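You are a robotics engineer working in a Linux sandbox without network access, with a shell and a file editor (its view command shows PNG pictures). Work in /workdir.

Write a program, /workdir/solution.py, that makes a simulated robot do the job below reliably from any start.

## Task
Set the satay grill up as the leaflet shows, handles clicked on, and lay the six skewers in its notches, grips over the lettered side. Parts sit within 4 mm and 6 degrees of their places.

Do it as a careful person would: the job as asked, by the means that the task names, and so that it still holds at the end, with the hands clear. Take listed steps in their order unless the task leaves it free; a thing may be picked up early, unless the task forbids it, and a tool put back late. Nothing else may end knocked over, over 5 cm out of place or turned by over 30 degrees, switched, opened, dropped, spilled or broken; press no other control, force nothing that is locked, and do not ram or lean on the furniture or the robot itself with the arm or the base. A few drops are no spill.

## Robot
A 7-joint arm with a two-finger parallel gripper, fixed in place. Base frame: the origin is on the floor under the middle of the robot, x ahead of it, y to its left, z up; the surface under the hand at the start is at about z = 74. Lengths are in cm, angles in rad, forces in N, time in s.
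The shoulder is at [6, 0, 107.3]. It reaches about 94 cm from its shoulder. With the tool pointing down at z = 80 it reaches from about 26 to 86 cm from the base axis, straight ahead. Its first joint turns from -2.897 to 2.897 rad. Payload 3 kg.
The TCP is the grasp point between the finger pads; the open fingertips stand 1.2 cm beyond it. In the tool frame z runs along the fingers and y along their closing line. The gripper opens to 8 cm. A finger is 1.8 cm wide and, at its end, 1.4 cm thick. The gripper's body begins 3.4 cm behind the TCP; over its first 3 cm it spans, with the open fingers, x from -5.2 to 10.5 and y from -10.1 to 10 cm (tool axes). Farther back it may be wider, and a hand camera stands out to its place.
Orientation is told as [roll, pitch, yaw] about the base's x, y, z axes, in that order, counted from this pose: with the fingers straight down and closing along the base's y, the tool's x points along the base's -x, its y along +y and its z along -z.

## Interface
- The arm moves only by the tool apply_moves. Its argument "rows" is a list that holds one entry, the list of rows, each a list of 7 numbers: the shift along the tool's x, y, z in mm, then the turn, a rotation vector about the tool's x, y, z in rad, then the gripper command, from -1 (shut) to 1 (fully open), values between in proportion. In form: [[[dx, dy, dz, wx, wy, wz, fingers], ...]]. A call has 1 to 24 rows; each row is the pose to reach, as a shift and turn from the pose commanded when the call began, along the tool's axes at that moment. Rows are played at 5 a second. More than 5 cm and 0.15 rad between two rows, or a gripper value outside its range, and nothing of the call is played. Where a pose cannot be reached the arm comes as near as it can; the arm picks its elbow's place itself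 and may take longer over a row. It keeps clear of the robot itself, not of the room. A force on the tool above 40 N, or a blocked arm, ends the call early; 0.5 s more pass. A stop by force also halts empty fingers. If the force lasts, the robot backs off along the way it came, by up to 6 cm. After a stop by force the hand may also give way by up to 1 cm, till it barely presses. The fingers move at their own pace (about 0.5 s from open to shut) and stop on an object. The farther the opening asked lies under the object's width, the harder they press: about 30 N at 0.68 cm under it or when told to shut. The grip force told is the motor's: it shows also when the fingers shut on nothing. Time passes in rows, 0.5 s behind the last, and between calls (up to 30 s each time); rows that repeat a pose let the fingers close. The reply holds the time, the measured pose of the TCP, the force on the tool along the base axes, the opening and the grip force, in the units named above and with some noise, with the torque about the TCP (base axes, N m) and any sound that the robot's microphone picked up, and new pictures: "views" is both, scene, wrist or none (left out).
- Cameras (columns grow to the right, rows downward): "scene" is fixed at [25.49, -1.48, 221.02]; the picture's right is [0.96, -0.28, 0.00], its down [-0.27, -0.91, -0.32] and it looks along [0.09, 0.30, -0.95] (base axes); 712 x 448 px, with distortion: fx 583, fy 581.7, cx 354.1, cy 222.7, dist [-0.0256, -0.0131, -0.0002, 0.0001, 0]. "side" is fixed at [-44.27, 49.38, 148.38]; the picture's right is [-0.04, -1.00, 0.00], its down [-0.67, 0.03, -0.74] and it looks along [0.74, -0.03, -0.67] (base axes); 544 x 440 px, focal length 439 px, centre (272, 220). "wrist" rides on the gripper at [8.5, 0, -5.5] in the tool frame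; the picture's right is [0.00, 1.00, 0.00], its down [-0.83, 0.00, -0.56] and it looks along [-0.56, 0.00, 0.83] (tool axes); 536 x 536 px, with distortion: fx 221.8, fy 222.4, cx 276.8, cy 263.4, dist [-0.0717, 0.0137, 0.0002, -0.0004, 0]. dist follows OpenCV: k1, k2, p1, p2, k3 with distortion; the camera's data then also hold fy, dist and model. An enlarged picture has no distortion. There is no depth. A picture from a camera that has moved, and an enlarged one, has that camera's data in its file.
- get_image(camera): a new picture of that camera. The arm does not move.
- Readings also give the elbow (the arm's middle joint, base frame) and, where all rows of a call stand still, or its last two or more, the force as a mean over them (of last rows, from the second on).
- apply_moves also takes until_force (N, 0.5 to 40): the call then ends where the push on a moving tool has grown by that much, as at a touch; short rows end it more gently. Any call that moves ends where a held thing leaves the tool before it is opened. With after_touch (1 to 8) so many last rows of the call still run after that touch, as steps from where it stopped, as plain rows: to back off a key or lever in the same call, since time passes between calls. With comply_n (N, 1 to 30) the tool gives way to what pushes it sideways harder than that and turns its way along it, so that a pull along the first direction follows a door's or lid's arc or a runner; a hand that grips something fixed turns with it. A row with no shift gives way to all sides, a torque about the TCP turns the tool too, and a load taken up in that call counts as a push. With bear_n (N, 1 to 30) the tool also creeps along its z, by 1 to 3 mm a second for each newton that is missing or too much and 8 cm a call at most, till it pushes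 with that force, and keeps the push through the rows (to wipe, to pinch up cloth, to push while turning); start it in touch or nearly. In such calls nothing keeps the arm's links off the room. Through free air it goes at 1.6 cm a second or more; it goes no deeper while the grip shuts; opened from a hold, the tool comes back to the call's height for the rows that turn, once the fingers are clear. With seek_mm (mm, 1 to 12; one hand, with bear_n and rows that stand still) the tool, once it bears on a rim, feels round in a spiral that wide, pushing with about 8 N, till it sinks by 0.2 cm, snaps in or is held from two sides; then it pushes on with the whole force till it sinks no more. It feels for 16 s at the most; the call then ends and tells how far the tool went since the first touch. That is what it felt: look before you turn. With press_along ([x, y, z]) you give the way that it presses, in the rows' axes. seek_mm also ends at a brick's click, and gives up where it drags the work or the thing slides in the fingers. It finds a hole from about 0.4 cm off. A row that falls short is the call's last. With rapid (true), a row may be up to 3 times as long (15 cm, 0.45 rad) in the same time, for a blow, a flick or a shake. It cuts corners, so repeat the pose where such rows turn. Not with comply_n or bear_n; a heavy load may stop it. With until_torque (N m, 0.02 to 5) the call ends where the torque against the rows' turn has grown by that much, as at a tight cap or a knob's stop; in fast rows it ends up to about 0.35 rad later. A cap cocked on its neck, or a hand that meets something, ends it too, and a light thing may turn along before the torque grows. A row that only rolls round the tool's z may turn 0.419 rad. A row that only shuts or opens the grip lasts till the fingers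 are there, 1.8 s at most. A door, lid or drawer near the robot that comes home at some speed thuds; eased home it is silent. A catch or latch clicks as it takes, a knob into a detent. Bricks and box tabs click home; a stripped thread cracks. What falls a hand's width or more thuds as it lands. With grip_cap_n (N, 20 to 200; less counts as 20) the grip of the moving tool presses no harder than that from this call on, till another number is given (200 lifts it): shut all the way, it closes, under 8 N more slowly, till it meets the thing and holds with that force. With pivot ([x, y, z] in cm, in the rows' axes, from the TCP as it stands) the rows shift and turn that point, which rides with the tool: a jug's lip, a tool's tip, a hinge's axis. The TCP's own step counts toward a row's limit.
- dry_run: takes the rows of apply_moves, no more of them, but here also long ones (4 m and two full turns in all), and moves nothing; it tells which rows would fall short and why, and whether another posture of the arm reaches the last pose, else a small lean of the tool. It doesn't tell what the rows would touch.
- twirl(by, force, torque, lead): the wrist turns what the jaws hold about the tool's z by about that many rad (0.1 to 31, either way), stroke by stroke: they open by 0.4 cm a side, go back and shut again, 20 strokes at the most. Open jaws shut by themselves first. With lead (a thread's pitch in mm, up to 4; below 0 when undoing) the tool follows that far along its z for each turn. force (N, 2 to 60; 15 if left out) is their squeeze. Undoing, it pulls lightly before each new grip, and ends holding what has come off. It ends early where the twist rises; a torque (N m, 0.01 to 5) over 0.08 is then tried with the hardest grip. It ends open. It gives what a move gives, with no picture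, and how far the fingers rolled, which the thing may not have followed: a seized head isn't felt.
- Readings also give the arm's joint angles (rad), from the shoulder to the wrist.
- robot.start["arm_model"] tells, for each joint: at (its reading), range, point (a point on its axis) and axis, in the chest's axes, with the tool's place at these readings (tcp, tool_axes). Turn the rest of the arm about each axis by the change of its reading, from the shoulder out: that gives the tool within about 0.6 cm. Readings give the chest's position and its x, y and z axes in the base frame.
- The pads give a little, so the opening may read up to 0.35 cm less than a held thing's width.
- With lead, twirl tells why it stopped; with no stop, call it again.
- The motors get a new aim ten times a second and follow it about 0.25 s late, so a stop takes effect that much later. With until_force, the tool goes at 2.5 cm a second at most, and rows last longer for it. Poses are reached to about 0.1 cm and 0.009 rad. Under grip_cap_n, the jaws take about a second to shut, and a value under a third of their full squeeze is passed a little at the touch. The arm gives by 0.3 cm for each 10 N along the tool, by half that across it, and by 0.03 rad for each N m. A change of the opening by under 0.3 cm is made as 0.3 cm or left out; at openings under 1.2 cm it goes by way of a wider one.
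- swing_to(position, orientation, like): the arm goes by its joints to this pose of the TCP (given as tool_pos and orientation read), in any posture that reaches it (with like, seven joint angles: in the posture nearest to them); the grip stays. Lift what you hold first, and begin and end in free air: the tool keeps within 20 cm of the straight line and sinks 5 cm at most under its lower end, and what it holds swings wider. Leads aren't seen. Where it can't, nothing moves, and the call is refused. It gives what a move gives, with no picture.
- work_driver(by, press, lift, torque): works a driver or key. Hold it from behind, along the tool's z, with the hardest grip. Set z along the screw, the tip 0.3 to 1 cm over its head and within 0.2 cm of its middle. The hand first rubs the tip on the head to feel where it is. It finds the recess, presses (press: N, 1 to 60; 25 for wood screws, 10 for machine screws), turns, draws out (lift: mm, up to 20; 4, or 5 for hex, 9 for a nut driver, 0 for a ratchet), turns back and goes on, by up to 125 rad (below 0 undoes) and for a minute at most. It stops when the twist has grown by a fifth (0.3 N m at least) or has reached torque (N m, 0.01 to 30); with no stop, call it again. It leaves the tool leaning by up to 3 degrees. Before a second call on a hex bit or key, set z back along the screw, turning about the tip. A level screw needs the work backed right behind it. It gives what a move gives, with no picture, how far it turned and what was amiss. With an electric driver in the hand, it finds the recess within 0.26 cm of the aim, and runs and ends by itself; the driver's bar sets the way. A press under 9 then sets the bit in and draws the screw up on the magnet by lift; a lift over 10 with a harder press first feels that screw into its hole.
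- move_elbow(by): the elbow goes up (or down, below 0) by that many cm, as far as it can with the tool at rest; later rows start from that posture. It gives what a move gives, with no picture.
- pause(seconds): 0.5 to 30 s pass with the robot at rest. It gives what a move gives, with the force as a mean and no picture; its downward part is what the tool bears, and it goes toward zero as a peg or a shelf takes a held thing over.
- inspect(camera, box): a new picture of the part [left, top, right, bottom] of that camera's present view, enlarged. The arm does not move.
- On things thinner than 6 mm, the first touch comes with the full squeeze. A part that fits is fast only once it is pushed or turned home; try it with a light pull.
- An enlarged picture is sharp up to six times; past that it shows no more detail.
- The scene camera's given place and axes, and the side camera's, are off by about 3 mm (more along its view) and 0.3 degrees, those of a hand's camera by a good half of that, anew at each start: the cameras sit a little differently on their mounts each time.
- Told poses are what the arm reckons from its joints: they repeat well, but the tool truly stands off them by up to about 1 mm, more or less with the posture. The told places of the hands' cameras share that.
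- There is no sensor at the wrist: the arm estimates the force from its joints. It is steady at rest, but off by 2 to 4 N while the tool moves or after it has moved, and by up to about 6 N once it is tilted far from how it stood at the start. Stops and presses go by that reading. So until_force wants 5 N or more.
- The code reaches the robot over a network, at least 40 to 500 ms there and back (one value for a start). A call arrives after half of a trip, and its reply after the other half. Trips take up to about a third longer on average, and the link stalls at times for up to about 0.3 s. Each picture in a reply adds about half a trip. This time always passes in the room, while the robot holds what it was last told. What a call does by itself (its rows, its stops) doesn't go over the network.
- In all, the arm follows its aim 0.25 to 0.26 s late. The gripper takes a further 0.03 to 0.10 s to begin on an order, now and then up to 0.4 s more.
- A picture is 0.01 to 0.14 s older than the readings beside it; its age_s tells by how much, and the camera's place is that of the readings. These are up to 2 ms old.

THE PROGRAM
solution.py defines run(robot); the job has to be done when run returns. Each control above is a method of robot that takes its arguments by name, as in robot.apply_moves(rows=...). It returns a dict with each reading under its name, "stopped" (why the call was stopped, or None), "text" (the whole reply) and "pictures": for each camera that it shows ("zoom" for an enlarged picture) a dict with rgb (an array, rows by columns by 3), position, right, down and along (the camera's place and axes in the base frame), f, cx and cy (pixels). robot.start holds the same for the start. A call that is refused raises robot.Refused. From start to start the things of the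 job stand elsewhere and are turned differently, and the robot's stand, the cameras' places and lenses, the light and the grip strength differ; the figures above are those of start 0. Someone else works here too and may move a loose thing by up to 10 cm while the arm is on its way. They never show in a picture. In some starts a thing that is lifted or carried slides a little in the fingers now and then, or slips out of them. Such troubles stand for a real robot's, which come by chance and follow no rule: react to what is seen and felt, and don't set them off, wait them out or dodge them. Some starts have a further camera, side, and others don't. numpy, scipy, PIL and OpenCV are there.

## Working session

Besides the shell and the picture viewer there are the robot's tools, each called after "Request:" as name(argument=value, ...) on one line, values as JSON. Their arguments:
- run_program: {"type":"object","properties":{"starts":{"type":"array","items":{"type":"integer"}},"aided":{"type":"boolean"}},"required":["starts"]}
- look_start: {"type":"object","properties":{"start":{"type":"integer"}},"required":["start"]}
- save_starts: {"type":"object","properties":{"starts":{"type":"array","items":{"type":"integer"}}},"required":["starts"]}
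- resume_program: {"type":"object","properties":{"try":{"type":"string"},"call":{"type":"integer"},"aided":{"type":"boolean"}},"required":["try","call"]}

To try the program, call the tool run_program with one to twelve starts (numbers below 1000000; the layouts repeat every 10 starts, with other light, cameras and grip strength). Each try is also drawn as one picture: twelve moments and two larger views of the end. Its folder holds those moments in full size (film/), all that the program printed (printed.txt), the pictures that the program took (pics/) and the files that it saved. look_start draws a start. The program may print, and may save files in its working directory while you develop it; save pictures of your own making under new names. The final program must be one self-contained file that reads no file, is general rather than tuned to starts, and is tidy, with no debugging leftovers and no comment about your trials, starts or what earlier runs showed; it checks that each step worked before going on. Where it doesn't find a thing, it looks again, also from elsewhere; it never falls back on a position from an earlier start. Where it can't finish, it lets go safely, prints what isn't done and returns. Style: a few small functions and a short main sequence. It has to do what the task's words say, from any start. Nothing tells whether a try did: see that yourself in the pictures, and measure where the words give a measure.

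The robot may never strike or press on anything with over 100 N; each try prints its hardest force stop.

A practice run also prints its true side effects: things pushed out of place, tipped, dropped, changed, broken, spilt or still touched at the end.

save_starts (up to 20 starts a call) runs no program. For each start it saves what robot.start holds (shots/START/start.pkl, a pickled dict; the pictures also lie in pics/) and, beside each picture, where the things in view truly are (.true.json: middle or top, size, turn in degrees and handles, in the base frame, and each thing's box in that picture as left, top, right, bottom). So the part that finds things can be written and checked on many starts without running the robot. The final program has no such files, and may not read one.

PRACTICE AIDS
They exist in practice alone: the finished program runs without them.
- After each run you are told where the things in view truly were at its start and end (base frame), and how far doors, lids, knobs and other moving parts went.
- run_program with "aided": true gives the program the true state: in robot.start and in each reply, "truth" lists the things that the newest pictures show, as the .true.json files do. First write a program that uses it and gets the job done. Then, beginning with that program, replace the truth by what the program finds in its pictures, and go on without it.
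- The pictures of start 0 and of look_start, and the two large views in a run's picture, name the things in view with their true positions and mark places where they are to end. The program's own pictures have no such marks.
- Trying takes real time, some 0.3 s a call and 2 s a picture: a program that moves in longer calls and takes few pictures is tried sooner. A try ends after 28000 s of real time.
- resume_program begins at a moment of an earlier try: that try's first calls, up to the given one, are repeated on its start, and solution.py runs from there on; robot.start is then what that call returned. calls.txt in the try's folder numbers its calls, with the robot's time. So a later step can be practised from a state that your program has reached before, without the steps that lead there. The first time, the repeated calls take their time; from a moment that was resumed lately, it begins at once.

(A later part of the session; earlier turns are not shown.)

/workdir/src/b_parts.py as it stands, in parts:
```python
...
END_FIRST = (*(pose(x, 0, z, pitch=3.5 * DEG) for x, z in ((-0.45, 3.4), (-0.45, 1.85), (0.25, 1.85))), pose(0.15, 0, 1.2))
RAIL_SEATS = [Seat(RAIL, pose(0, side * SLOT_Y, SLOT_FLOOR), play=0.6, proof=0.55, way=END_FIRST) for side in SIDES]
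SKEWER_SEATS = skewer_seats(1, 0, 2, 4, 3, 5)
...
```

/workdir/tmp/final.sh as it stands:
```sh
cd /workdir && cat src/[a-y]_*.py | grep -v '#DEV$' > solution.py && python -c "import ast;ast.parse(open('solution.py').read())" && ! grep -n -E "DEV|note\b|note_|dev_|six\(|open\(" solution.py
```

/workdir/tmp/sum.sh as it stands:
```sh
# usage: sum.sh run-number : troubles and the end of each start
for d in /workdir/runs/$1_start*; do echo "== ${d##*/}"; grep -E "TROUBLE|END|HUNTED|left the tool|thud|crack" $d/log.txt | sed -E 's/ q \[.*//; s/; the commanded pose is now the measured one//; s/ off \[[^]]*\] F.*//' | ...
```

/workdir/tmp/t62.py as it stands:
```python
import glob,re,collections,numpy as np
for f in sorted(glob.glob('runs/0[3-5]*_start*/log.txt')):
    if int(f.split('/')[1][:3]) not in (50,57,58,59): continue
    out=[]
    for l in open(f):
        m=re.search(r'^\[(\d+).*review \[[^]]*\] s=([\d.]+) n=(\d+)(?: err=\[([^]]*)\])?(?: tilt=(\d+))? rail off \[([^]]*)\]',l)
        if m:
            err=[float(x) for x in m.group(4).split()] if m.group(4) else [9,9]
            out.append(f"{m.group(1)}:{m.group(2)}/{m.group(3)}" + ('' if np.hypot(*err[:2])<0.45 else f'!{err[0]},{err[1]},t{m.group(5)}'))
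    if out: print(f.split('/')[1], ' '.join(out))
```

Request:
run_program(starts=[140,141,142,143,144,145,146,147,148,149,150,151], aided=true)

```text
start 140: the program ran to its end; ended at 727 s after 503 calls; force stops 0; side effects: none; picture: runs/060_start140/film.png
truly, at the start (base frame, cm): grill firebox middle [39.8, 41.1, 79.1], turned -46.0 degrees; fire grate middle [20.2, 57.0, 76.2], turned 46.0 degrees; charcoal log middle [9.3, 65.1, 75.7], turned 103.0 degrees; charcoal log middle [36.2, 80.6, 75.7], turned 87.0 degrees; charcoal log middle [12.3, 75.1, 75.7], turned -147.0 degrees; charcoal log middle [23.5, 80.1, 75.7], turned 25.0 degrees; notched rail middle [27.5, 29.0, 76.3], turned -41.0 degrees; notched rail middle [30.3, 32.3, 76.3], turned -41.0 degrees; shrimp skewer middle [47.5, 7.2, 75.4], turned -123.0 degrees; vegetable skewer middle [72.4, 19.7, 75.6], turned -150.0 degrees; shrimp skewer middle [56.6, 9.7, 75.5], turned 45.0 degrees; shrimp skewer middle [60.2, 13.3, 75.5], turned 45.0 degrees; vegetable skewer middle [67.7, 38.6, 74.8], turned -143.0 degrees; shrimp skewer middle [63.8, 16.9, 75.5], turned 45.0 degrees; grill handle middle [-5.2, 65.8, 75.2], turned -88.0 degrees; grill handle middle [3.4, 53.8, 75.2], turned 150.0 degrees
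truly, at the end (base frame, cm): grill firebox middle [39.8, 41.1, 79.1], turned -46.0 degrees; fire grate middle [39.8, 41.1, 80.4], turned -46.0 degrees; charcoal log middle [33.2, 47.7, 80.5], turned 135.0 degrees; charcoal log middle [42.5, 38.3, 80.5], turned 135.0 degrees; charcoal log middle [46.3, 34.4, 80.5], turned 134.0 degrees; charcoal log middle [37.0, 43.8, 80.5], turned -45.0 degrees; notched rail middle [35.4, 36.6, 84.0], turned 134.0 degrees; notched rail middle [44.4, 45.6, 84.0], turned 134.0 degrees; shrimp skewer middle [30.3, 47.5, 85.0], turned -46.0 degrees; vegetable skewer middle [33.4, 44.3, 85.0], turned -45.0 degrees; shrimp skewer middle [36.6, 41.1, 85.0], turned -46.0 degrees; shrimp skewer middle [39.7, 37.8, 85.0], turned -45.0 degrees; vegetable skewer middle [42.9, 34.6, 85.0], turned -46.0 degrees; shrimp skewer middle [46.1, 31.5, 85.0], turned -45.0 degrees; grill handle middle [51.2, 29.4, 81.7], turned -45.0 degrees; grill handle middle [28.4, 52.8, 81.7], turned 134.0 degrees

start 141: the program ran to its end; ended at 781 s after 510 calls; force stops 0; side effects: none; picture: runs/060_start141/film.png
truly, at the start (base frame, cm): grill firebox middle [55.6, 33.3, 79.1], turned -47.0 degrees; fire grate middle [35.1, 54.7, 76.2], turned 60.0 degrees; charcoal log middle [18.4, 62.1, 75.7], turned -41.0 degrees; charcoal log middle [37.6, 77.8, 75.7], turned -71.0 degrees; charcoal log middle [22.8, 72.0, 75.7], turned 49.0 degrees; charcoal log middle [55.1, 50.7, 75.7], turned -134.0 degrees; notched rail middle [42.3, 22.3, 76.3], turned -46.0 degrees; notched rail middle [45.4, 25.4, 76.3], turned -46.0 degrees; shrimp skewer middle [64.1, -4.0, 75.1], turned -128.0 degrees; vegetable skewer middle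 [81.6, 13.4, 75.6], turned 45.0 degrees; shrimp skewer middle [70.7, 2.6, 75.5], turned 45.0 degrees; shrimp skewer middle [74.4, 6.2, 75.5], turned 45.0 degrees; vegetable skewer middle [86.1, 15.3, 75.6], turned -132.0 degrees; shrimp skewer middle [78.0, 9.8, 75.5], turned 45.0 degrees; grill handle middle [9.9, 56.2, 75.2], turned 31.0 degrees; grill handle middle [18.1, 44.9, 75.2], turned 59.0 degrees
truly, at the end (base frame, cm): grill firebox middle [55.6, 33.3, 79.1], turned -47.0 degrees; fire grate middle [55.6, 33.3, 80.4], turned -48.0 degrees; charcoal log middle [49.2, 40.2, 80.5], turned -47.0 degrees; charcoal log middle [58.1, 30.5, 80.5], turned -47.0 degrees; charcoal log middle [61.9, 26.4, 80.5], turned -48.0 degrees; charcoal log middle [53.0, 36.1, 80.5], turned 133.0 degrees; notched rail middle [51.0, 29.0, 84.0], turned 132.0 degrees; notched rail middle [60.2, 37.6, 84.0], turned 133.0 degrees; shrimp skewer middle [46.3, 40.0, 85.0], turned -47.0 degrees; vegetable skewer middle [58.4, 26.7, 85.0], turned -48.0 degrees; shrimp skewer middle [52.3, 33.4, 85.0], turned -47.0 degrees; shrimp skewer middle [55.4, 30.0, 85.0], turned -47.0 degrees; vegetable skewer middle [49.3, 36.8, 85.0], turned -47.0 degrees; shrimp skewer middle [61.5, 23.5, 85.0], turned -47.0 degrees; grill handle middle [66.6, 21.3, 81.7], turned -48.0 degrees; grill handle middle [44.6, 45.3, 81.7], turned -47.0 degrees

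start 142: the program ran to its end; ended at 956 s after 592 calls; force stops 1, the hardest at 40 N; side effects: none; picture: runs/060_start142/film.png
truly, at the start (base frame, cm): grill firebox middle [46.8, 34.4, 79.1], turned -51.0 degrees; fire grate middle [28.2, 53.8, 76.2], turned 49.0 degrees; charcoal log middle [5.3, 55.6, 75.7], turned -61.0 degrees; charcoal log middle [43.1, 79.4, 75.7], turned -140.0 degrees; charcoal log middle [37.4, 74.4, 75.7], turned -138.0 degrees; charcoal log middle [58.0, 48.3, 75.7], turned 3.0 degrees; notched rail middle [37.1, 17.5, 76.3], turned -50.0 degrees; notched rail middle [40.4, 20.3, 76.3], turned -50.0 degrees; shrimp skewer middle [58.3, -5.4, 75.1], turned -142.0 degrees; vegetable skewer middle [75.6, 11.9, 75.6], turned 40.0 degrees; shrimp skewer middle [63.8, 2.1, 75.5], turned 40.0 degrees; shrimp skewer middle [67.7, 5.4, 75.5], turned 40.0 degrees; vegetable skewer middle [72.2, 37.4, 74.8], turned -136.0 degrees; shrimp skewer middle [71.7, 8.7, 75.5], turned 40.0 degrees; grill handle middle [16.0, 39.3, 75.2], turned 79.0 degrees; grill handle middle [17.9, 60.5, 75.2], turned 118.0 degrees
truly, at the end (base frame, cm): grill firebox middle [46.8, 34.4, 79.1], turned -51.0 degrees; fire grate middle [46.8, 34.3, 80.4], turned -52.0 degrees; charcoal log middle [40.9, 41.7, 80.5], turned -51.0 degrees; charcoal log middle [49.1, 31.5, 80.5], turned 128.0 degrees; charcoal log middle [44.4, 37.5, 80.5], turned 128.0 degrees; charcoal log middle [52.7, 27.3, 80.5], turned 129.0 degrees; notched rail middle [41.9, 30.5, 84.0], turned 129.0 degrees; notched rail middle [51.9, 38.2, 84.0], turned 129.0 degrees; shrimp skewer middle [52.0, 24.2, 85.0], turned -52.0 degrees; vegetable skewer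 middle [40.7, 38.1, 85.0], turned -52.0 degrees; shrimp skewer middle [37.9, 41.6, 85.0], turned -52.0 degrees; shrimp skewer middle [43.4, 34.7, 85.0], turned -52.0 degrees; vegetable skewer middle [49.1, 27.7, 85.0], turned -52.0 degrees; shrimp skewer middle [46.4, 31.2, 85.0], turned -52.0 degrees; grill handle middle [36.7, 47.1, 81.7], turned -51.0 degrees; grill handle middle [57.0, 21.6, 81.7], turned 129.0 degrees
Trying again: the log was not caught
Trying again: the arm was stopped on its way (stopped in row 3: the held thing left the tool; the commanded pose is now the measured one)
Trying again: the arm was stopped on its way (stopped in row 3: the held thing left the tool; the commanded pose is now the measured one)

start 143: the program ran to its end; ended at 749 s after 473 calls; force stops 0; side effects: none; picture: runs/060_start143/film.png
truly, at the start (base frame, cm): grill firebox middle [52.0, 14.6, 79.1], turned -92.0 degrees; fire grate middle [53.0, 41.7, 76.2], turned 0.0 degrees; charcoal log middle [44.6, 60.5, 75.7], turned -143.0 degrees; charcoal log middle [71.4, 31.9, 75.7], turned 77.0 degrees; charcoal log middle [56.3, 57.8, 75.7], turned -175.0 degrees; charcoal log middle [66.7, 57.7, 75.7], turned 74.0 degrees; notched rail middle [35.3, 18.3, 76.3], turned -91.0 degrees; notched rail middle [39.7, 18.2, 76.3], turned -91.0 degrees; shrimp skewer middle [36.0, -12.8, 75.5], turned 2.0 degrees; vegetable skewer middle [69.2, 13.7, 74.8], turned -163.0 degrees; shrimp skewer middle [42.3, -18.3, 75.5], turned -3.0 degrees; shrimp skewer middle [47.4, -18.5, 75.5], turned -3.0 degrees; vegetable skewer middle [60.3, -21.4, 75.6], turned 2.0 degrees; shrimp skewer middle [52.5, -18.7, 75.5], turned -3.0 degrees; grill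 handle middle [34.5, 48.6, 75.2], turned -21.0 degrees; grill handle middle [33.1, 63.1, 75.2], turned 53.0 degrees
truly, at the end (base frame, cm): grill firebox middle [52.0, 14.6, 79.1], turned -92.0 degrees; fire grate middle [52.0, 14.6, 80.4], turned -92.0 degrees; charcoal log middle [52.3, 24.0, 80.5], turned 88.0 degrees; charcoal log middle [51.8, 5.2, 80.5], turned -91.0 degrees; charcoal log middle [52.2, 18.6, 80.5], turned 88.0 degrees; charcoal log middle [51.9, 10.8, 80.5], turned -92.0 degrees; notched rail middle [45.7, 14.8, 84.0], turned -92.0 degrees; notched rail middle [58.3, 14.3, 84.0], turned -92.0 degrees; shrimp skewer middle [50.1, 25.9, 85.0], turned -92.0 degrees; vegetable skewer middle [49.5, 7.9, 85.0], turned -92.0 degrees; shrimp skewer middle [49.6, 16.9, 85.0], turned -92.0 degrees; shrimp skewer middle [49.7, 12.4, 85.0], turned -92.0 degrees; vegetable skewer middle [49.9, 21.4, 85.0], turned -92.0 degrees; shrimp skewer middle [49.4, 3.4, 85.0], turned -92.0 degrees; grill handle middle [52.5, 30.9, 81.7], turned -91.0 degrees; grill handle middle [51.6, -1.7, 81.7], turned -92.0 degrees

start 144: the program ran to its end; ended at 628 s after 479 calls; force stops 0; side effects: none; picture: runs/060_start144/film.png
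truly, at the start (base frame, cm): grill firebox middle [58.7, 22.6, 79.1], turned -41.0 degrees; fire grate middle [37.7, 39.0, 76.2], turned 48.0 degrees; charcoal log middle [16.9, 55.0, 75.7], turned -80.0 degrees; charcoal log middle [42.0, 71.8, 75.7], turned -67.0 degrees; charcoal log middle [33.5, 63.1, 75.7], turned 123.0 degrees; charcoal log middle [29.2, 50.2, 75.7], turned -68.0 degrees; notched rail middle [42.2, 8.3, 76.3], turned -49.0 degrees; notched rail middle [45.5, 11.2, 76.3], turned -49.0 degrees; shrimp skewer middle [61.3, -14.3, 75.2], turned -135.0 degrees; vegetable skewer middle [82.6, -1.9, 75.6], turned 45.0 degrees; shrimp skewer middle [71.8, -12.7, 75.5], turned 45.0 degrees; shrimp skewer middle [75.4, -9.1, 75.5], turned 45.0 degrees; vegetable skewer middle [86.2, 1.7, 75.6], turned 45.0 degrees; shrimp skewer middle [79.0, -5.5, 75.5], turned 45.0 degrees; grill handle middle [13.9, 40.1, 75.2], turned -78.0 degrees; grill handle middle [25.9, 24.2, 75.2], turned -106.0 degrees
truly, at the end (base frame, cm): grill firebox middle [58.7, 22.6, 79.1], turned -41.0 degrees; fire grate middle [58.7, 22.6, 80.4], turned 139.0 degrees; charcoal log middle [65.8, 16.5, 80.5], turned -41.0 degrees; charcoal log middle [61.7, 20.1, 80.5], turned -41.0 degrees; charcoal log middle [55.8, 25.0, 80.5], turned 139.0 degrees; charcoal log middle [51.5, 28.6, 80.5], turned 140.0 degrees; notched rail middle [54.5, 17.8, 84.0], turned 139.0 degrees; notched rail middle [62.8, 27.4, 84.0], turned 139.0 degrees; shrimp skewer middle [48.6, 28.0, 85.0], turned -41.0 degrees; vegetable skewer middle [52.1, 25.2, 85.0], turned -41.0 degrees; shrimp skewer middle [55.5, 22.2, 85.0], turned -41.0 degrees; shrimp skewer middle [58.8, 19.3, 85.0], turned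 -40.0 degrees; vegetable skewer middle [62.3, 16.5, 85.0], turned -40.0 degrees; shrimp skewer middle [65.6, 13.5, 85.0], turned -41.0 degrees; grill handle middle [71.0, 11.9, 81.7], turned -41.0 degrees; grill handle middle [46.4, 33.2, 81.7], turned 139.0 degrees
Trying again: the arm was stopped on its way (stopped in row 3: the held thing left the tool; the commanded pose is now the measured one)

start 145: the program ran to its end; ended at 644 s after 464 calls; force stops 0; side effects: none; picture: runs/060_start145/film.png
truly, at the start (base frame, cm): grill firebox middle [47.7, 41.4, 79.1], turned -40.0 degrees; fire grate middle [31.5, 60.9, 76.2], turned 46.0 degrees; charcoal log middle [5.0, 70.5, 75.7], turned -13.0 degrees; charcoal log middle [19.4, 74.0, 75.7], turned -112.0 degrees; charcoal log middle [51.2, 59.7, 75.7], turned -41.0 degrees; charcoal log middle [44.1, 78.2, 75.7], turned -141.0 degrees; notched rail middle [33.6, 29.8, 76.3], turned -44.0 degrees; notched rail middle [36.6, 33.0, 76.3], turned -44.0 degrees; shrimp skewer middle [60.2, 1.9, 75.5], turned 45.0 degrees; vegetable skewer middle [74.5, 16.4, 75.6], turned 45.0 degrees; shrimp skewer middle [63.8, 5.6, 75.5], turned 45.0 degrees; shrimp skewer middle [67.3, 9.2, 75.5], turned 45.0 degrees; vegetable skewer middle [82.7, 22.6, 75.4], turned -103.0 degrees; shrimp skewer middle [70.9, 12.8, 75.5], turned 45.0 degrees; grill handle middle [9.2, 56.0, 75.2], turned 76.0 degrees; grill handle middle [18.1, 43.9, 75.2], turned 54.0 degrees
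truly, at the end (base frame, cm): grill firebox middle [47.7, 41.4, 79.1], turned -40.0 degrees; fire grate middle [47.7, 41.4, 80.4], turned -40.0 degrees; charcoal log middle [40.5, 47.4, 80.5], turned -41.0 degrees; charcoal log middle [44.7, 43.9, 80.5], turned 140.0 degrees; charcoal log middle [54.8, 35.4, 80.5], turned -40.0 degrees; charcoal log middle [50.5, 39.1, 80.5], turned 140.0 degrees; notched rail middle [43.6, 36.6, 84.0], turned 140.0 degrees; notched rail middle [51.9, 46.2, 84.0], turned 140.0 degrees; shrimp skewer middle [37.6, 46.8, 85.0], turned -40.0 degrees; vegetable skewer middle [51.4, 35.3, 85.0], turned -40.0 degrees; shrimp skewer middle [44.5, 41.1, 85.0], turned -40.0 degrees; shrimp skewer middle [47.9, 38.2, 85.0], turned -40.0 degrees; vegetable skewer middle [41.1, 44.0, 85.0], turned -40.0 degrees; shrimp skewer middle [54.8, 32.4, 85.0], turned -41.0 degrees; grill handle middle [60.2, 31.0, 81.7], turned -40.0 degrees; grill handle middle [35.2, 51.9, 81.7], turned -39.0 degrees

start 146: the program ran to its end; ended at 730 s after 545 calls; force stops 0; side effects: none; picture: runs/060_start146/film.png
truly, at the start (base frame, cm): grill firebox middle [41.5, 40.5, 79.1], turned -42.0 degrees; fire grate middle [22.1, 59.9, 76.2], turned 45.0 degrees; charcoal log middle [3.5, 70.9, 75.7], turned -31.0 degrees; charcoal log middle [16.2, 75.3, 75.7], turned -101.0 degrees; charcoal log middle [37.6, 74.4, 75.7], turned -124.0 degrees; charcoal log middle [25.2, 83.9, 75.7], turned 138.0 degrees; notched rail middle [26.3, 30.0, 76.3], turned -47.0 degrees; notched rail middle [29.5, 33.0, 76.3], turned -47.0 degrees; shrimp skewer middle [50.6, 1.2, 75.2], turned 38.0 degrees; vegetable skewer middle [67.2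, 19.7, 75.6], turned 47.0 degrees; shrimp skewer middle [56.7, 8.5, 75.5], turned 47.0 degrees; shrimp skewer middle [60.2, 12.2, 75.5], turned 47.0 degrees; vegetable skewer middle [62.1, 40.7, 74.8], turned -116.0 degrees; shrimp skewer middle [63.7, 16.0, 75.5], turned 47.0 degrees; grill handle middle [2.3, 54.5, 75.2], turned 54.0 degrees; grill handle middle [10.6, 44.1, 75.2], turned 67.0 degrees
truly, at the end (base frame, cm): grill firebox middle [41.5, 40.5, 79.1], turned -42.0 degrees; fire grate middle [41.6, 40.5, 80.4], turned -43.0 degrees; charcoal log middle [34.5, 46.7, 80.5], turned -42.0 degrees; charcoal log middle [48.4, 34.3, 80.5], turned 138.0 degrees; charcoal log middle [38.7, 43.1, 80.5], turned 138.0 degrees; charcoal log middle [44.3, 37.9, 80.5], turned 138.0 degrees; notched rail middle [37.2, 35.9, 84.0], turned 138.0 degrees; notched rail middle [45.8, 45.1, 84.0], turned 138.0 degrees; shrimp skewer middle [31.7, 46.4, 85.0], turned -43.0 degrees; vegetable skewer middle [35.0, 43.3, 85.0], turned -43.0 degrees; shrimp skewer middle [38.2, 40.3, 85.0], turned -43.0 degrees; shrimp skewer middle [41.6, 37.3, 85.0], turned -43.0 degrees; vegetable skewer middle [44.9, 34.2, 85.0], turned -43.0 degrees; shrimp skewer middle [48.3, 31.3, 85.0], turned -43.0 degrees; grill handle middle [53.5, 29.5, 81.7], turned -42.0 degrees; grill handle middle [29.4, 51.5, 81.7], turned -42.0 degrees
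Trying again: the arm was stopped on its way (stopped in row 6: the held thing left the tool; the commanded pose is now the measured one)

start 147: the program ran to its end; ended at 707 s after 475 calls; force stops 0; side effects: none; picture: runs/060_start147/film.png
truly, at the start (base frame, cm): grill firebox middle [41.3, 49.9, 79.1], turned -36.0 degrees; fire grate middle [19.9, 65.1, 76.2], turned 44.0 degrees; charcoal log middle [-0.3, 80.8, 75.7], turned 137.0 degrees; charcoal log middle [16.7, 78.6, 75.7], turned 50.0 degrees; charcoal log middle [45.9, 65.3, 75.7], turned -144.0 degrees; charcoal log middle [30.0, 83.1, 75.7], turned 132.0 degrees; notched rail middle [28.7, 35.7, 76.3], turned -45.0 degrees; notched rail middle [31.8, 38.8, 76.3], turned -45.0 degrees; shrimp skewer middle [46.1, 13.1, 74.7], turned 46.0 degrees; vegetable skewer middle [68.1, 29.3, 75.6], turned 51.0 degrees; shrimp skewer middle [58.3, 13.1, 75.5], turned -129.0 degrees; shrimp skewer middle [61.7, 21.4, 75.5], turned 51.0 degrees; vegetable skewer middle [74.7, 31.7, 75.6], turned -138.0 degrees; shrimp skewer middle [64.9, 25.4, 75.5], turned 51.0 degrees; grill handle middle [2.3, 64.5, 75.2], turned 83.0 degrees; grill handle middle [10.4, 48.2, 75.2], turned -137.0 degrees
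truly, at the end (base frame, cm): grill firebox middle [41.3, 49.9, 79.1], turned -36.0 degrees; fire grate middle [41.3, 49.9, 80.4], turned -36.0 degrees; charcoal log middle [48.8, 44.3, 80.5], turned 144.0 degrees; charcoal log middle [33.7, 55.5, 80.5], turned 142.0 degrees; charcoal log middle [38.2, 52.3, 80.5], turned 143.0 degrees; charcoal log middle [44.3, 47.6, 80.5], turned 144.0 degrees; notched rail middle [37.6, 44.7, 84.0], turned 144.0 degrees; notched rail middle [45.1, 54.8, 84.0], turned 144.0 degrees; shrimp skewer middle [30.9, 54.6, 85.0], turned -37.0 degrees; vegetable skewer middle [34.5, 52.0, 85.0], turned -37.0 degrees; shrimp skewer middle [38.1, 49.3, 85.0], turned -37.0 degrees; shrimp skewer middle [41.8, 46.7, 85.0], turned -37.0 degrees; vegetable skewer middle [45.4, 43.9, 85.0], turned -37.0 degrees; shrimp skewer middle [49.0, 41.3, 85.0], turned -37.0 degrees; grill handle middle [54.4, 40.2, 81.7], turned -37.0 degrees; grill handle middle [28.2, 59.5, 81.7], turned 143.0 degrees

start 148: the program ran to its end; ended at 823 s after 564 calls; force stops 0; side effects: none; picture: runs/060_start148/film.png
truly, at the start (base frame, cm): grill firebox middle [60.0, 15.6, 79.1], turned -94.0 degrees; fire grate middle [58.0, 41.7, 76.2], turned 0.0 degrees; charcoal log middle [49.2, 54.0, 75.7], turned 0.0 degrees; charcoal log middle [55.0, 53.1, 75.7], turned -2.0 degrees; charcoal log middle [62.1, 55.5, 75.7], turned -3.0 degrees; charcoal log middle [73.2, 54.7, 75.7], turned -147.0 degrees; notched rail middle [41.4, 18.0, 76.3], turned -98.0 degrees; notched rail middle [45.8, 17.5, 76.3], turned -98.0 degrees; shrimp skewer middle [40.8, -17.7, 75.5], turned -1.0 degrees; vegetable skewer middle [61.2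, -17.9, 75.6], turned -1.0 degrees; shrimp skewer middle [45.9, -17.8, 75.5], turned -1.0 degrees; shrimp skewer middle [51.0, -17.8, 75.5], turned -1.0 degrees; vegetable skewer middle [83.1, -12.5, 74.8], turned 163.0 degrees; shrimp skewer middle [56.1, -17.9, 75.5], turned -1.0 degrees; grill handle middle [57.9, 66.7, 75.2], turned 100.0 degrees; grill handle middle [40.5, 49.2, 75.2], turned 0.0 degrees
truly, at the end (base frame, cm): grill firebox middle [60.0, 15.6, 79.1], turned -94.0 degrees; fire grate middle [60.1, 15.7, 80.4], turned -94.0 degrees; charcoal log middle [60.7, 24.9, 80.5], turned -94.0 degrees; charcoal log middle [59.4, 6.3, 80.5], turned -94.0 degrees; charcoal log middle [60.3, 19.4, 80.5], turned -94.0 degrees; charcoal log middle [59.8, 11.7, 80.5], turned 86.0 degrees; notched rail middle [53.7, 16.1, 84.0], turned -94.0 degrees; notched rail middle [66.3, 15.0, 84.0], turned -94.0 degrees; shrimp skewer middle [58.4, 26.9, 85.0], turned -94.0 degrees; vegetable skewer middle [58.1, 22.4, 85.0], turned -94.0 degrees; shrimp skewer middle [57.8, 18.0, 85.0], turned -94.0 degrees; shrimp skewer middle [57.5, 13.5, 85.0], turned 86.0 degrees; vegetable skewer middle [57.2, 9.0, 85.0], turned -94.0 degrees; shrimp skewer middle [56.9, 4.5, 85.0], turned -94.0 degrees; grill handle middle [58.9, -0.7, 81.7], turned 85.0 degrees; grill handle middle [61.2, 31.8, 81.7], turned -95.0 degrees
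Trying again: the arm was stopped on its way (stopped in row 3: the held thing left the tool; the commanded pose is now the measured one)
Trying again: the arm was stopped on its way (stopped in row 6: the held thing left the tool; the commanded pose is now the measured one)

start 149: the program ran to its end; ended at 662 s after 472 calls; force stops 0; side effects: none; picture: runs/060_start149/film.png
truly, at the start (base frame, cm): grill firebox middle [39.6, 45.7, 79.1], turned 137.0 degrees; fire grate middle [15.9, 58.4, 76.2], turned 41.0 degrees; charcoal log middle [-11.6, 60.9, 75.7], turned 38.0 degrees; charcoal log middle [-1.9, 75.0, 75.7], turned 41.0 degrees; charcoal log middle [35.2, 78.9, 75.7], turned 78.0 degrees; charcoal log middle [17.1, 80.9, 75.7], turned -49.0 degrees; notched rail middle [23.8, 24.9, 76.3], turned -44.0 degrees; notched rail middle [26.9, 28.0, 76.3], turned -44.0 degrees; shrimp skewer middle [46.9, 5.8, 75.5], turned 45.0 degrees; vegetable skewer middle [61.2, 20.3, 75.6], turned 45.0 degrees; shrimp skewer middle [50.5, 9.4, 75.5], turned 45.0 degrees; shrimp skewer middle [54.0, 13.0, 75.5], turned 45.0 degrees; vegetable skewer middle [75.8, 29.5, 74.9], turned 101.0 degrees; shrimp skewer middle [57.6, 16.7, 75.5], turned 45.0 degrees; grill handle middle [6.2, 63.3, 75.2], turned 143.0 degrees; grill handle middle [21.5, 41.7, 75.2], turned -137.0 degrees
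truly, at the end (base frame, cm): grill firebox middle [39.6, 45.7, 79.1], turned 137.0 degrees; fire grate middle [39.7, 45.7, 80.4], turned 137.0 degrees; charcoal log middle [46.2, 39.3, 80.5], turned 135.0 degrees; charcoal log middle [32.8, 52.2, 80.5], turned 137.0 degrees; charcoal log middle [36.8, 48.3, 80.5], turned 136.0 degrees; charcoal log middle [42.4, 43.0, 80.5], turned 137.0 degrees; notched rail middle [43.9, 50.3, 84.0], turned -43.0 degrees; notched rail middle [35.3, 41.0, 84.0], turned -43.0 degrees; shrimp skewer middle [49.4, 39.6, 85.0], turned 137.0 degrees; vegetable skewer middle [46.0, 42.7, 85.0], turned 137.0 degrees; shrimp skewer middle [42.9, 45.9, 85.0], turned 137.0 degrees; shrimp skewer middle [39.6, 48.9, 85.0], turned 137.0 degrees; vegetable skewer middle [36.4, 52.1, 85.0], turned 137.0 degrees; shrimp skewer middle [33.1, 55.1, 85.0], turned 137.0 degrees; grill handle middle [51.4, 34.5, 81.7], turned -43.0 degrees; grill handle middle [27.7, 56.9, 81.7], turned -43.0 degrees

start 150: the program ran to its end; ended at 887 s after 505 calls; force stops 0; side effects: none; picture: runs/060_start150/film.png
truly, at the start (base frame, cm): grill firebox middle [39.8, 41.1, 79.1], turned -46.0 degrees; fire grate middle [20.2, 57.0, 76.2], turned 46.0 degrees; charcoal log middle [9.3, 65.1, 75.7], turned 103.0 degrees; charcoal log middle [36.2, 80.6, 75.7], turned 87.0 degrees; charcoal log middle [12.3, 75.1, 75.7], turned -147.0 degrees; charcoal log middle [23.5, 80.1, 75.7], turned 25.0 degrees; notched rail middle [27.5, 29.0, 76.3], turned -41.0 degrees; notched rail middle [30.4, 32.3, 76.3], turned -41.0 degrees; shrimp skewer middle [47.5, 7.2, 75.4], turned -123.0 degrees; vegetable skewer middle [72.4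, 19.7, 75.6], turned -150.0 degrees; shrimp skewer middle [56.6, 9.7, 75.5], turned 45.0 degrees; shrimp skewer middle [60.2, 13.3, 75.5], turned 45.0 degrees; vegetable skewer middle [67.7, 38.6, 74.8], turned -143.0 degrees; shrimp skewer middle [63.8, 16.9, 75.5], turned 45.0 degrees; grill handle middle [-5.2, 65.8, 75.2], turned -88.0 degrees; grill handle middle [3.4, 53.8, 75.2], turned 150.0 degrees
truly, at the end (base frame, cm): grill firebox middle [39.8, 41.1, 79.1], turned -46.0 degrees; fire grate middle [39.9, 41.2, 80.4], turned -46.0 degrees; charcoal log middle [33.3, 47.8, 80.5], turned -46.0 degrees; charcoal log middle [42.5, 38.3, 80.5], turned 135.0 degrees; charcoal log middle [46.3, 34.4, 80.5], turned -46.0 degrees; charcoal log middle [37.2, 43.8, 80.5], turned -46.0 degrees; notched rail middle [35.2, 36.7, 84.0], turned 134.0 degrees; notched rail middle [44.2, 45.6, 84.0], turned 134.0 degrees; shrimp skewer middle [30.2, 47.5, 85.0], turned -45.0 degrees; vegetable skewer middle [33.4, 44.3, 85.0], turned -46.0 degrees; shrimp skewer middle [36.5, 41.1, 85.0], turned -46.0 degrees; shrimp skewer middle [39.6, 37.8, 85.0], turned -45.0 degrees; vegetable skewer middle [42.7, 34.6, 85.0], turned -45.0 degrees; shrimp skewer middle [46.0, 31.4, 85.0], turned -46.0 degrees; grill handle middle [51.2, 29.4, 81.7], turned -45.0 degrees; grill handle middle [28.4, 52.8, 81.7], turned 134.0 degrees
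Trying again: the arm was stopped on its way (stopped in row 10: the held thing left the tool; the commanded pose is now the measured one)
Trying again: the log is not where it was

start 151: the program ran to its end; ended at 878 s after 505 calls; force stops 0; side effects: none; picture: runs/060_start151/film.png
truly, at the start (base frame, cm): grill firebox middle [55.6, 33.3, 79.1], turned -47.0 degrees; fire grate middle [35.1, 54.7, 76.2], turned 60.0 degrees; charcoal log middle [18.4, 62.1, 75.7], turned -41.0 degrees; charcoal log middle [37.6, 77.8, 75.7], turned -71.0 degrees; charcoal log middle [22.8, 72.0, 75.7], turned 49.0 degrees; charcoal log middle [55.1, 50.7, 75.7], turned -134.0 degrees; notched rail middle [42.3, 22.3, 76.3], turned -46.0 degrees; notched rail middle [45.4, 25.4, 76.3], turned -46.0 degrees; shrimp skewer middle [64.1, -4.0, 75.1], turned -128.0 degrees; vegetable skewer middle [81.6, 13.4, 75.6], turned 45.0 degrees; shrimp skewer middle [70.7, 2.6, 75.5], turned 45.0 degrees; shrimp skewer middle [74.4, 6.2, 75.5], turned 45.0 degrees; vegetable skewer middle [86.1, 15.3, 75.6], turned -132.0 degrees; shrimp skewer middle [78.0, 9.8, 75.5], turned 45.0 degrees; grill handle middle [9.9, 56.2, 75.2], turned 31.0 degrees; grill handle middle [18.1, 44.9, 75.2], turned 59.0 degrees
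truly, at the end (base frame, cm): grill firebox middle [55.7, 33.2, 79.1], turned -47.0 degrees; fire grate middle [55.8, 33.2, 80.4], turned -47.0 degrees; charcoal log middle [49.3, 40.0, 80.5], turned -47.0 degrees; charcoal log middle [58.3, 30.4, 80.5], turned -47.0 degrees; charcoal log middle [62.0, 26.4, 80.5], turned -47.0 degrees; charcoal log middle [53.1, 36.1, 80.5], turned 132.0 degrees; notched rail middle [51.1, 28.9, 84.0], turned 133.0 degrees; notched rail middle [60.3, 37.5, 84.0], turned 133.0 degrees; shrimp skewer middle [46.3, 39.9, 85.0], turned -48.0 degrees; vegetable skewer middle [58.6, 26.7, 85.0], turned -47.0 degrees; shrimp skewer middle [52.5, 33.3, 85.0], turned -47.0 degrees; shrimp skewer middle [55.5, 30.0, 85.0], turned -47.0 degrees; vegetable skewer middle [49.3, 36.5, 85.0], turned -47.0 degrees; shrimp skewer middle [61.6, 23.3, 85.0], turned -47.0 degrees; grill handle middle [66.8, 21.2, 81.7], turned -48.0 degrees; grill handle middle [44.6, 45.1, 81.7], turned -48.0 degrees
```

```bash
cd /workdir; sh tmp/sum.sh 060; sed -i 's/(50,57,58,59)/(60,)/' tmp/t62.py; python tmp/t62.py; python tmp/endstats.py 060; grep -l NUDGE runs/060*/log.txt
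```

```text
== 060_start140
[500 726s] END worst 0.27 shri11 [0. 0.3 0.] a1 t0
== 060_start141
[507 779s] END worst 0.21
== 060_start142
[156 268s] TROUBLE the log was not caught
[383 627s] reply stopped in row 3: the held thing left the tool at [81.08 5.43 80.4 -50.4 0.52 -179.89]
[426 702s] reply stopped in row 3: the held thing left the tool at [68.72 -3.69 80.43 -50.11 -14.61 -179.89]
[589 954s] END worst 0.26 rail0 [0.3 0. 0.] a0 t0
== 060_start143
[470 747s] END worst 0.20
== 060_start144
[111 178s] reply stopped in row 3: the held thing left the tool at [29.16 50.19 81.47 -157.77 0.11 179.89]
[476 627s] END worst 0.21 log-9 [-0.1 -0.2 0.] a1 t120
== 060_start145
[461 642s] END worst 0.28 log4 [-0.3 0. 0.] a0 t0
== 060_start146
[148 216s] reply stopped in row 6: the held thing left the tool at [29.08 66.34 82.32 4.73 0. 180.]
[542 729s] END worst 0.24 log9 [0. 0. 0.] a-0 t120
== 060_start147
[472 705s] END worst 0.23
== 060_start148
[217 341s] reply stopped in row 3: the held thing left the tool at [66.15 48.84 81.24 -54.12 0.11 -179.71]
[502 735s] reply stopped in row 6: the held thing left the tool at [53.78 -15.56 88.41 -114.8 0.29 179.71]
[561 822s] END worst 4.49 shri2 [-4.5 0. 0.] a0 t0
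== 060_start149
[469 661s] END worst 0.24
== 060_start150
[117 224s] reply stopped in row 10: the held thing left the tool thud at [27.84 53.65 88.19 -144.3 0.11 179.71]
[215 400s] TROUBLE the log is not where it was
[502 884s] END worst 0.18 log-9 [0. 0. 0.] a0 t120
== 060_start151
[502 875s] END worst 0.14
0 handle -16,0 12 mean [-0.03  0.03  0.05 -0.08] sd [0.04 0.08 0.   0.64] max [0.09 0.14 0.05 1.  ]
1 handle 16,0 12 mean [ 0.06 -0.02  0.05 -0.17] sd [0.03 0.1  0.   0.69] max [0.11 0.17 0.05 1.  ]
2 grate 0,0 12 mean [ 0.    0.02 -0.05 -0.25] sd [0.05 0.06 0.   0.43] max [0.11 0.14 0.05 1.  ]
3 log -9,0 12 mean [-0.05 -0.02 -0.   -0.25] sd [0.06 0.1  0.   0.92] max [0.14 0.2  0.   2.  ]
4 log 9,0 12 mean [ 0.03  0.   -0.    0.  ] sd [0.05 0.08 0.   0.41] max [0.11 0.13 0.   1.  ]
5 log -4,0 12 mean [ 0.03  0.02 -0.   -0.17] sd [0.07 0.07 0.   0.55] max [0.15 0.14 0.   1.  ]
6 log 4,0 12 mean [-0.09 -0.   -0.    0.  ] sd [0.08 0.05 0.   0.58] max [0.28 0.1  0.   1.  ]
7 rail 0,-6 12 mean [-0.01  0.    0.   -0.08] sd [0.07 0.04 0.   0.28] max [0.18 0.06 0.   1.  ]
8 rail 0,6 12 mean [0.05 0.   0.   0.  ] sd [0.12 0.06 0.   0.  ] max [0.26 0.12 0.   0.  ]
9 vegeta -7,0 12 mean [ 0.02  0.08 -0.05 -0.17] sd [0.06 0.08 0.   0.55] max [0.11 0.23 0.05 1.  ]
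10 shrimp -11,0 12 mean [ 0.03  0.06 -0.05 -0.25] sd [0.06 0.1  0.   0.6 ] max [0.12 0.23 0.05 1.  ]
11 shrimp -2,0 12 mean [-0.    0.03 -0.05 -0.25] sd [0.05 0.06 0.   0.43] max [0.1  0.13 0.05 1.  ]
12 vegeta 7,0 12 mean [ 0.    0.03 -0.05 -0.17] sd [0.06 0.08 0.   0.69] max [0.14 0.16 0.05 1.  ]
13 shrimp 2,0 11 mean [-0.01  0.06 -0.05  0.  ] sd [0.04 0.06 0.   0.74] max [0.08 0.18 0.05 1.  ]
14 shrimp 11,0 12 mean [-0.    0.07 -0.05 -0.25] sd [0.05 0.09 0.   0.6 ] max [0.09 0.26 0.05 1.  ]
runs/060_start140/log.txt
runs/060_start141/log.txt
runs/060_start146/log.txt
runs/060_start148/log.txt
runs/060_start149/log.txt
runs/060_start151/log.txt
```

```bash
cd /workdir; sed -i 's/0\[3-5\]\*/0[3-9]*/' tmp/t62.py; python tmp/t62.py; for f in runs/060*/log.txt; do grep -B12 NUDGE $f | grep -E "NUDGE|review" | tail -4 | sed -E 's/(review) \[[^]]*\]/\1/' | sed "s|^|${f:14:3} |" | cut -c1-150; done
```

```text
060_start140 274:0.98/392 308:0.75/398 308:0.95/392 310:0.79/792
060_start141 280:0.87/378 313:0.54/398 313:0.89/393 315:0.67/793
060_start142 321:0.84/378 323:0.75/740 355:0.51/399 355:0.92/390 357:0.61/792
060_start143 260:0.96/391 291:0.79/409 291:0.96/390 293:0.79/802
060_start144 259:0.97/394 304:0.80/398 304:0.98/392 306:0.81/792
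060_start145 264:0.88/378 298:0.71/399 298:0.96/390 300:0.79/791
060_start146 300:0.92/378 332:0.73/399 332:0.95/392 334:0.76/792
060_start147 265:0.92/393 312:0.70/399 312:0.84/331 314:0.79/802 314:0.89/758
060_start148 288:0.92/394 333:0.57/399 333:0.93/394 335:0.62/791
060_start149 271:0.70/399 273:0.76/792 302:0.96/393 302:0.77/399 304:0.79/792
060_start150 308:0.96/392 341:0.71/399 341:0.95/391 343:0.76/792
060_start151 280:0.94/394 312:0.68/398 312:0.95/394 314:0.80/792
140 [345 530s] review s=0.97 n=86 err=[0.1 0. 0.2 0.6] vegetable skewer off [0.23 -0.04 0.05 0.08 -0.06 0.]
140 [345 530s] NUDGE vegetable skewer [-0.19 -0.13] 3.000
141 [357 580s] NUDGE vegetable skewer [-0.35 -0.3] 3.000
141 [396 629s] review s=0.93 n=85 err=[-0.1 0.1 0.1 -0.7] shrimp skewer off [0.31 -0.01 0.04 -0.05 -0.1 0.]
141 [396 629s] review s=0.97 n=86 err=[-0.1 0.1 0.1 0.2] vegetable skewer off [0.04 0.04 0.04 0.83 -0.08 0.01]
141 [396 629s] NUDGE shrimp skewer [-0.24 -0.2] 3.000
146 [395 554s] NUDGE shrimp skewer [-0.31 -0.21] 3.000
146 [412 571s] review s=0.92 n=85 err=[0. -0.1 0. -0.4] shrimp skewer off [-0.01 -0.09 0.04 -0.84 0.15 0.]
146 [412 571s] review s=0.96 n=78 err=[0. 0. 0. -0.3] vegetable skewer off [-0.2 -0.08 0. -0.72 0.01 0.]
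146 [412 571s] NUDGE vegetable skewer [0.08 0.2] 3.000
148 [475 701s] review s=0.92 n=83 err=[-0.1 0. 0. -0.5] shrimp skewer off [-0.09 -0.04 0.05 -0.46 -0.05 0.]
148 [475 701s] review s=0.95 n=85 err=[0. -0.1 0. -0.3] vegetable skewer off [-0.01 -0.03 0.03 -0.3 0.11 0.01]
148 [475 701s] review s=0.97 n=90 err=[-0.1 0. 0. -0.2] vegetable skewer off [0.47 -0.07 0.04 -0.22 -0.02 -0.01]
148 [475 701s] NUDGE vegetable skewer [-0.47 0.11] 3.000
149 [329 469s] review s=0.91 n=86 err=[-0.1 0.1 0.1 0.6] vegetable skewer off [-0.22 0.1 -0.03 0.65 -0.36 0.]
149 [329 469s] NUDGE vegetable skewer [-0.22 -0.09] 3.000
151 [353 651s] NUDGE vegetable skewer [-0.32 -0.31] 3.000
151 [393 709s] review s=0.94 n=86 err=[0. 0. 0.2 -0.7] shrimp skewer off [0.44 -0.05 0.09 -0.38 0.12 0.]
151 [393 709s] review s=0.97 n=84 err=[0. 0.1 0.2 -0.2] vegetable skewer off [-0.04 0.03 0.07 0.13 0.17 0.]
151 [393 709s] NUDGE shrimp skewer [-0.36 -0.26] 3.000
```

```bash
cd /workdir; sed -i 's/play=0.6, proof=0.55/play=0.6, proof=0.5/' src/b_parts.py; cat src/a_geometry.py src/d_arm.py
```

```text
"""Sets up the satay grill: handles, grate, charcoal, rails and skewers, in the leaflet's order.

Lengths are in cm, angles in rad, poses are 4 x 4 matrices in the base frame.
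"""
import itertools
from contextlib import suppress
from dataclasses import dataclass, field, replace
from functools import lru_cache

import cv2
import numpy as np
from numpy.linalg import inv, norm
from scipy import ndimage
from scipy.spatial import ConvexHull
from scipy.spatial.transform import Rotation

PI = np.pi
DEG = PI / 180


class Trouble(Exception):
    """A step did not go as planned."""


# ---------------------------------------------------------------- poses

def pose(x=0.0, y=0.0, z=0.0, yaw=0.0, pitch=0.0, roll=0.0):
    T = np.eye(4)
    T[:3, :3] = Rotation.from_euler('xyz', [roll, pitch, yaw]).as_matrix()
    T[:3, 3] = x, y, z
    return T


def step_pose(step):
    """The pose made of a shift and a rotation vector."""
    T = np.eye(4)
    T[:3, :3] = Rotation.from_rotvec(step[3:]).as_matrix()
    T[:3, 3] = step[:3]
    return T


def step_between(A, B):
    """The shift and rotation vector that lead from A to B, in A's axes."""
    D = inv(A) @ B
    return np.r_[D[:3, 3], Rotation.from_matrix(D[:3, :3]).as_rotvec()]


def shifted(T, x=0.0, y=0.0, z=0.0):
    S = T.copy()
    S[:3, 3] += x, y, z
    return S


def apply(T, points):
    return np.asarray(points, float) @ T[:3, :3].T + T[:3, 3]


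def heading(T):
    return np.arctan2(T[1, 0], T[0, 0])


def level(T):
    return pose(*T[:3, 3], heading(T))


def wrap(angle):
    return (angle + PI) % (2 * PI) - PI


def unit(v):
    return v / (norm(v, axis=-1, keepdims=True) + 1e-12)


def distance(A, B):
    return norm(A[:2, 3] - B[:2, 3])


# ---------------------------------------------------------------- shapes

@dataclass
class Solid:
    """The convex hull of some corners, grown by a radius."""
    corners: np.ndarray
    material: str
    radius: float = 0.0
    traced: bool = True


def span(extent):
    return (-extent, extent) if np.isscalar(extent) else sorted(extent)


def block(x, y, z, material, radius=0.0, traced=True):
    """A block; each extent is a pair of limits or a half width."""
    limits = [(low + radius, high - radius) for low, high in map(span, (x, y, z))]
    return Solid(np.array(list(itertools.product(*limits))), material, radius, traced)


def prism(outline, axis, extent, material, radius=0.0, traced=True):
    corners = [np.insert(np.array(point, float), axis, end) for point in outline for end in span(extent)]
    return Solid(np.array(corners), material, radius, traced)


class Shape:
    """Convex solids, with the points along their edges that are looked for in pictures."""

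    def __init__(self, solids, spacing=0.4):
        self.solids = solids
        self.materials = np.array([solid.material for solid in solids])
        self.corners = np.vstack([solid.corners for solid in solids])
        planes, samples, skin = [], [], []
        for index, solid in enumerate(solids):
            hull = ConvexHull(solid.corners)
            for a, b in {pair for face in hull.simplices for pair in itertools.combinations(sorted(face), 2)}:
                skin.append(np.linspace(*hull.points[[a, b]], int(norm(hull.points[a] - hull.points[b]) / 0.9) + 2))
            planes.append(np.unique(hull.equations.round(6), axis=0) - [0, 0, 0, solid.radius])
            if solid.traced:
                samples += [[*row, solid.radius, index] for row in self.edge_samples(hull, spacing)]
        most = max(map(len, planes))
        self.planes = np.array([np.resize(faces, (most, 4)) for faces in planes])
        self.samples = np.array(samples).reshape(-1, 14)
        self.skin = np.unique(np.vstack(skin).round(1), axis=0)

    @staticmethod
    def edge_samples(hull, spacing):
        """Rows of a point, its edge's direction and the normals of the two faces there."""
        for a, neighbours in enumerate(hull.neighbors):
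            for b in neighbours:
                normal_a, normal_b = hull.equations[[a, b], :3]
                if a > b or normal_a @ normal_b > 0.9999:
                    continue
                start, end = hull.points[np.intersect1d(hull.simplices[a], hull.simplices[b])]
                length = norm(end - start)
                count = int(np.ceil(length / spacing)) if length > 0.15 else 0
                for share in (np.arange(count) + 0.5) / max(count, 1):
                    yield [*(start + share * (end - start)), *unit(end - start), *normal_a, *normal_b]

    def entries(self, T, eye, points):
        """Where the rays from the eye enter each solid: 1 is at the point, infinity a miss."""
        back = inv(T)
        eye = apply(back, eye)
        rate = np.einsum('nc,skc->nsk', apply(back, points) - eye, self.planes[..., :3]) + 1e-12
        crossing = -(self.planes[..., :3] @ eye + self.planes[..., 3]) / rate
        enter = np.where(rate < 0, crossing, 0).max(axis=2)
        leave = np.where(rate > 0, crossing, np.inf).min(axis=2)
        return np.where((0 < enter) & (enter < leave), enter, np.inf)

    def outline(self, T, eye, others=()):
        """Visible silhouette points (on charcoal also creases), with their directions, normals and materials."""
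        point = apply(T, self.samples[:, :3])
        along, normal_a, normal_b = (self.samples[:, i:i + 3] @ T[:3, :3].T for i in (3, 6, 9))
        ray = point - eye
        facing_a, facing_b = (-(normal * unit(ray)).sum(1) for normal in (normal_a, normal_b))
        owner = self.samples[:, 13].astype(int)
        crease = (np.minimum(facing_a, facing_b) > 0.15) & (self.materials[owner] == 'charcoal')
        keep = ((facing_a > 0) != (facing_b > 0)) | crease
        keep &= np.abs((unit(ray) * along).sum(1)) < 0.97
        keep &= (np.maximum(facing_a, facing_b) > 0.35) | (self.materials[owner] != 'teal')
        out = unit(np.cross(along, ray))
        out *= np.sign((out * (normal_a + normal_b)).sum(1))[:, None]
        point, along, out = (point + self.samples[:, 12:13] * out)[keep], along[keep], out[keep]
        owner, material = owner[keep], np.where(crease, 'crease', self.materials[owner])[keep]
        entry = self.entries(T, eye, point + 0.12 * out)
        entry[np.arange(len(owner)), owner] = np.inf
        nearest, backdrop = entry.min(axis=1), self.materials[entry.argmin(axis=1)]
        keep = (nearest > 0.99) & (np.isinf(nearest) | (backdrop != material) | (material == 'steel'))
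        for shape, place in others:
            for aside in (-0.1, 0.2):
                entry = shape.entries(place, eye, point + aside * out)
                blends = np.isfinite(entry[:, shape.materials == 'black']).any(axis=1) & (material == 'black')
                keep &= (entry.min(axis=1) > 1.02) & ~blends
        return point[keep], along[keep], out[keep], material[keep]


# ---------------------------------------------------------------- the arm

DOWN = np.diag([-1.0, 1.0, -1.0, 1.0])
FINGERTIP = 1.2
TWIST_MIDDLE, TWIST_RANGE = 0.78, 2.65
WRIST_BALL = 7.5 * unit(np.array(list(itertools.product(np.linspace(-1, 1, 7), np.linspace(-1, 1, 7), [-0.6]))))


def tool_at(x, y, z, yaw=0.0, pitch=0.0, roll=0.0):
    """A tool pose; at zero angles it points down, with the camera on its -x side."""
    return pose(x, y, z, yaw, pitch, roll) @ DOWN


def tips_at(x, y, z, yaw=0.0, pitch=0.0):
    """The tool pose that has the lowest edge of the fingertips at a point."""
    T = tool_at(0, 0, 0, yaw, pitch)
    return shifted(T, *([x, y, z] - apply(T, [0.9 * np.sign(-pitch), 0, FINGERTIP])))


class Arm:
    def __init__(self, robot):
        self.robot, self.reply = robot, robot.start
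        self.shoulder = np.array(robot.start['chest position']) + robot.start['arm_model']['point'][1]
        self.cameras = {name: Camera() for name in robot.start['pictures']}
        self.asked_opening = self.opening

    @property
    def tool(self):
        return tool_at(*self.reply['tool_pos'], *self.reply['orientation'][::-1])

    @property
    def opening(self):
        return self.reply['opening']

    def wrist(self, T):
        inwards = unit(apply(inv(T), self.shoulder)[:2])
        return apply(T, [*(8.8 * inwards), -20.7])

    def reaches(self, T):
        """Whether the wrist stays well inside its range of distance and twist."""
        x, y, _ = apply(inv(T), self.shoulder)
        stretch = self.wrist(T) - self.shoulder
        return norm(stretch[:2]) > 21.5 and norm(stretch) < 71 and abs(wrap(np.arctan2(y, x) - TWIST_MIDDLE)) < TWIST_RANGE

    def polar(self, T):
        """A pose as bearing and radius from the shoulder, height, twist and lean."""
        x, y, _ = T[:3, 3] - self.shoulder
        bearing = np.arctan2(y, x)
        turn = Rotation.from_matrix((pose(yaw=-bearing) @ T @ DOWN)[:3, :3])
        twist = TWIST_MIDDLE + wrap(2 * np.arctan2(*turn.as_quat()[2:]) - TWIST_MIDDLE)
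        lean = (turn * Rotation.from_euler('z', -twist)).as_rotvec()
        return np.array([bearing, np.hypot(x, y), T[2, 3], twist, *lean[:2]])

    def from_polar(self, bearing, radius, z, twist=0.0, *lean):
        lean = lean or (0.0, 0.0)
        return pose(*self.shoulder[:2], z, bearing) @ step_pose([radius, 0, 0, *lean, 0]) @ tool_at(0, 0, 0, twist)

    def arc(self, A, B):
        """Poses from A to B, going round the shoulder."""
        start, change = self.polar(A), self.polar(B) - self.polar(A)
        turn = np.hypot(change[0] + change[3], norm(change[4:]))
        count = int(max(np.hypot(change[0] * (start[1] + max(change[1], 0)), norm(change[1:3])) / 3, turn / 0.11)) + 1
        return [self.from_polar(*(start + change * i / count)) for i in range(count + 1)]

    @staticmethod
    def line(A, B, pace):
        """Poses from A to B, at most `pace` cm apart."""
        step = step_between(A, B)
        count = int(np.ceil(max(norm(step[:3]) / pace, norm(step[3:]) / min(0.12, 0.08 * pace), 1)))
        return [A @ step_pose(step * (i + 1) / count) for i in range(count)]

    def command(self, control, **arguments):
        try:
            self.reply = control(**arguments)
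        except self.robot.Refused as refusal:
            raise Trouble(f'a move was refused ({refusal})') from None

    def follow(self, path, **options):
        """Play a list of poses; returns whether it ran to its end."""
        fingers = float(np.clip(self.asked_opening / 4 - 1, -1, 1))
        for first in range(0, len(path), 24):
            tool = self.tool
            rows = [[*(step_between(tool, T) * [10, 10, 10, 1, 1, 1]).tolist(), fingers] for T in path[first:first + 24]]
            self.command(self.robot.apply_moves, rows=[rows], **options)
            note_reply(self.reply, path[first:first + 24][-1])  #DEV
            if self.reply['stopped'] or norm(step_between(self.tool, path[first:first + 24][-1])[:3]) > 1.5:
                return False
        return True

    def move(self, T, pace=2.5, **options):
        return self.follow(self.line(self.tool, T, pace), **options)

    def settle(self, T):
        """Go to a pose close by, and trim away what the arm falls short of it."""
        for _ in range(3):
            error = step_between(self.tool, T)
            if norm(error[:3]) < 0.05 and norm(error[3:]) < 0.006:
                break
            self.move(T, 1.0)

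    def rise(self, height, pace=2.0, **options):
        return self.move(shifted(self.tool, z=height), pace, **options)

    def set_opening(self, opening, **options):
        self.asked_opening = opening
        self.follow([self.tool] * 2, **options)

    def grips(self, width):
        """Whether the fingers press on something of that width."""
        return self.reply['finger_force'] > 2.5 and -min(0.45, width / 2) < self.opening - width < 0.3

    def heard(self, sound):
        return sound in str(self.reply.get('heard'))

    def look(self, name='wrist'):
        reply = self.robot.get_image(camera=name)
        note_picture(self, name); dev_truth(reply)  #DEV
        return View(reply['pictures'][name], self.cameras[name], [(hand_shape(round(self.opening, 1)), self.tool)])
```

```bash
cd /workdir; sh tmp/final.sh; echo rc $?; wc solution.py; awk '{ if (length($0)>140) print FILENAME": "FNR": "length($0)}' solution.py; ls runs/060_start140 | head -30; python - <<'E'
import ast,re
s=open('/workdir/solution.py').read(); t=ast.parse(s)
names=[n.name for n in ast.walk(t) if isinstance(n,(ast.FunctionDef,ast.ClassDef))]+[x.id for n in t.body if isinstance(n,ast.Assign) for tg in n.targets for x in ast.walk(tg) if isinstance(x,ast.Name)]
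print([n for n in names if len(re.findall(r'\b'+n+r'\b',s))<2])
E
```

```text
rc 0
 1631  9343 76270 solution.py
calls.txt
film
film.png
log.txt
looks.txt
pics
printed.txt
solution.py
truth.json
truths.txt
['run']
```

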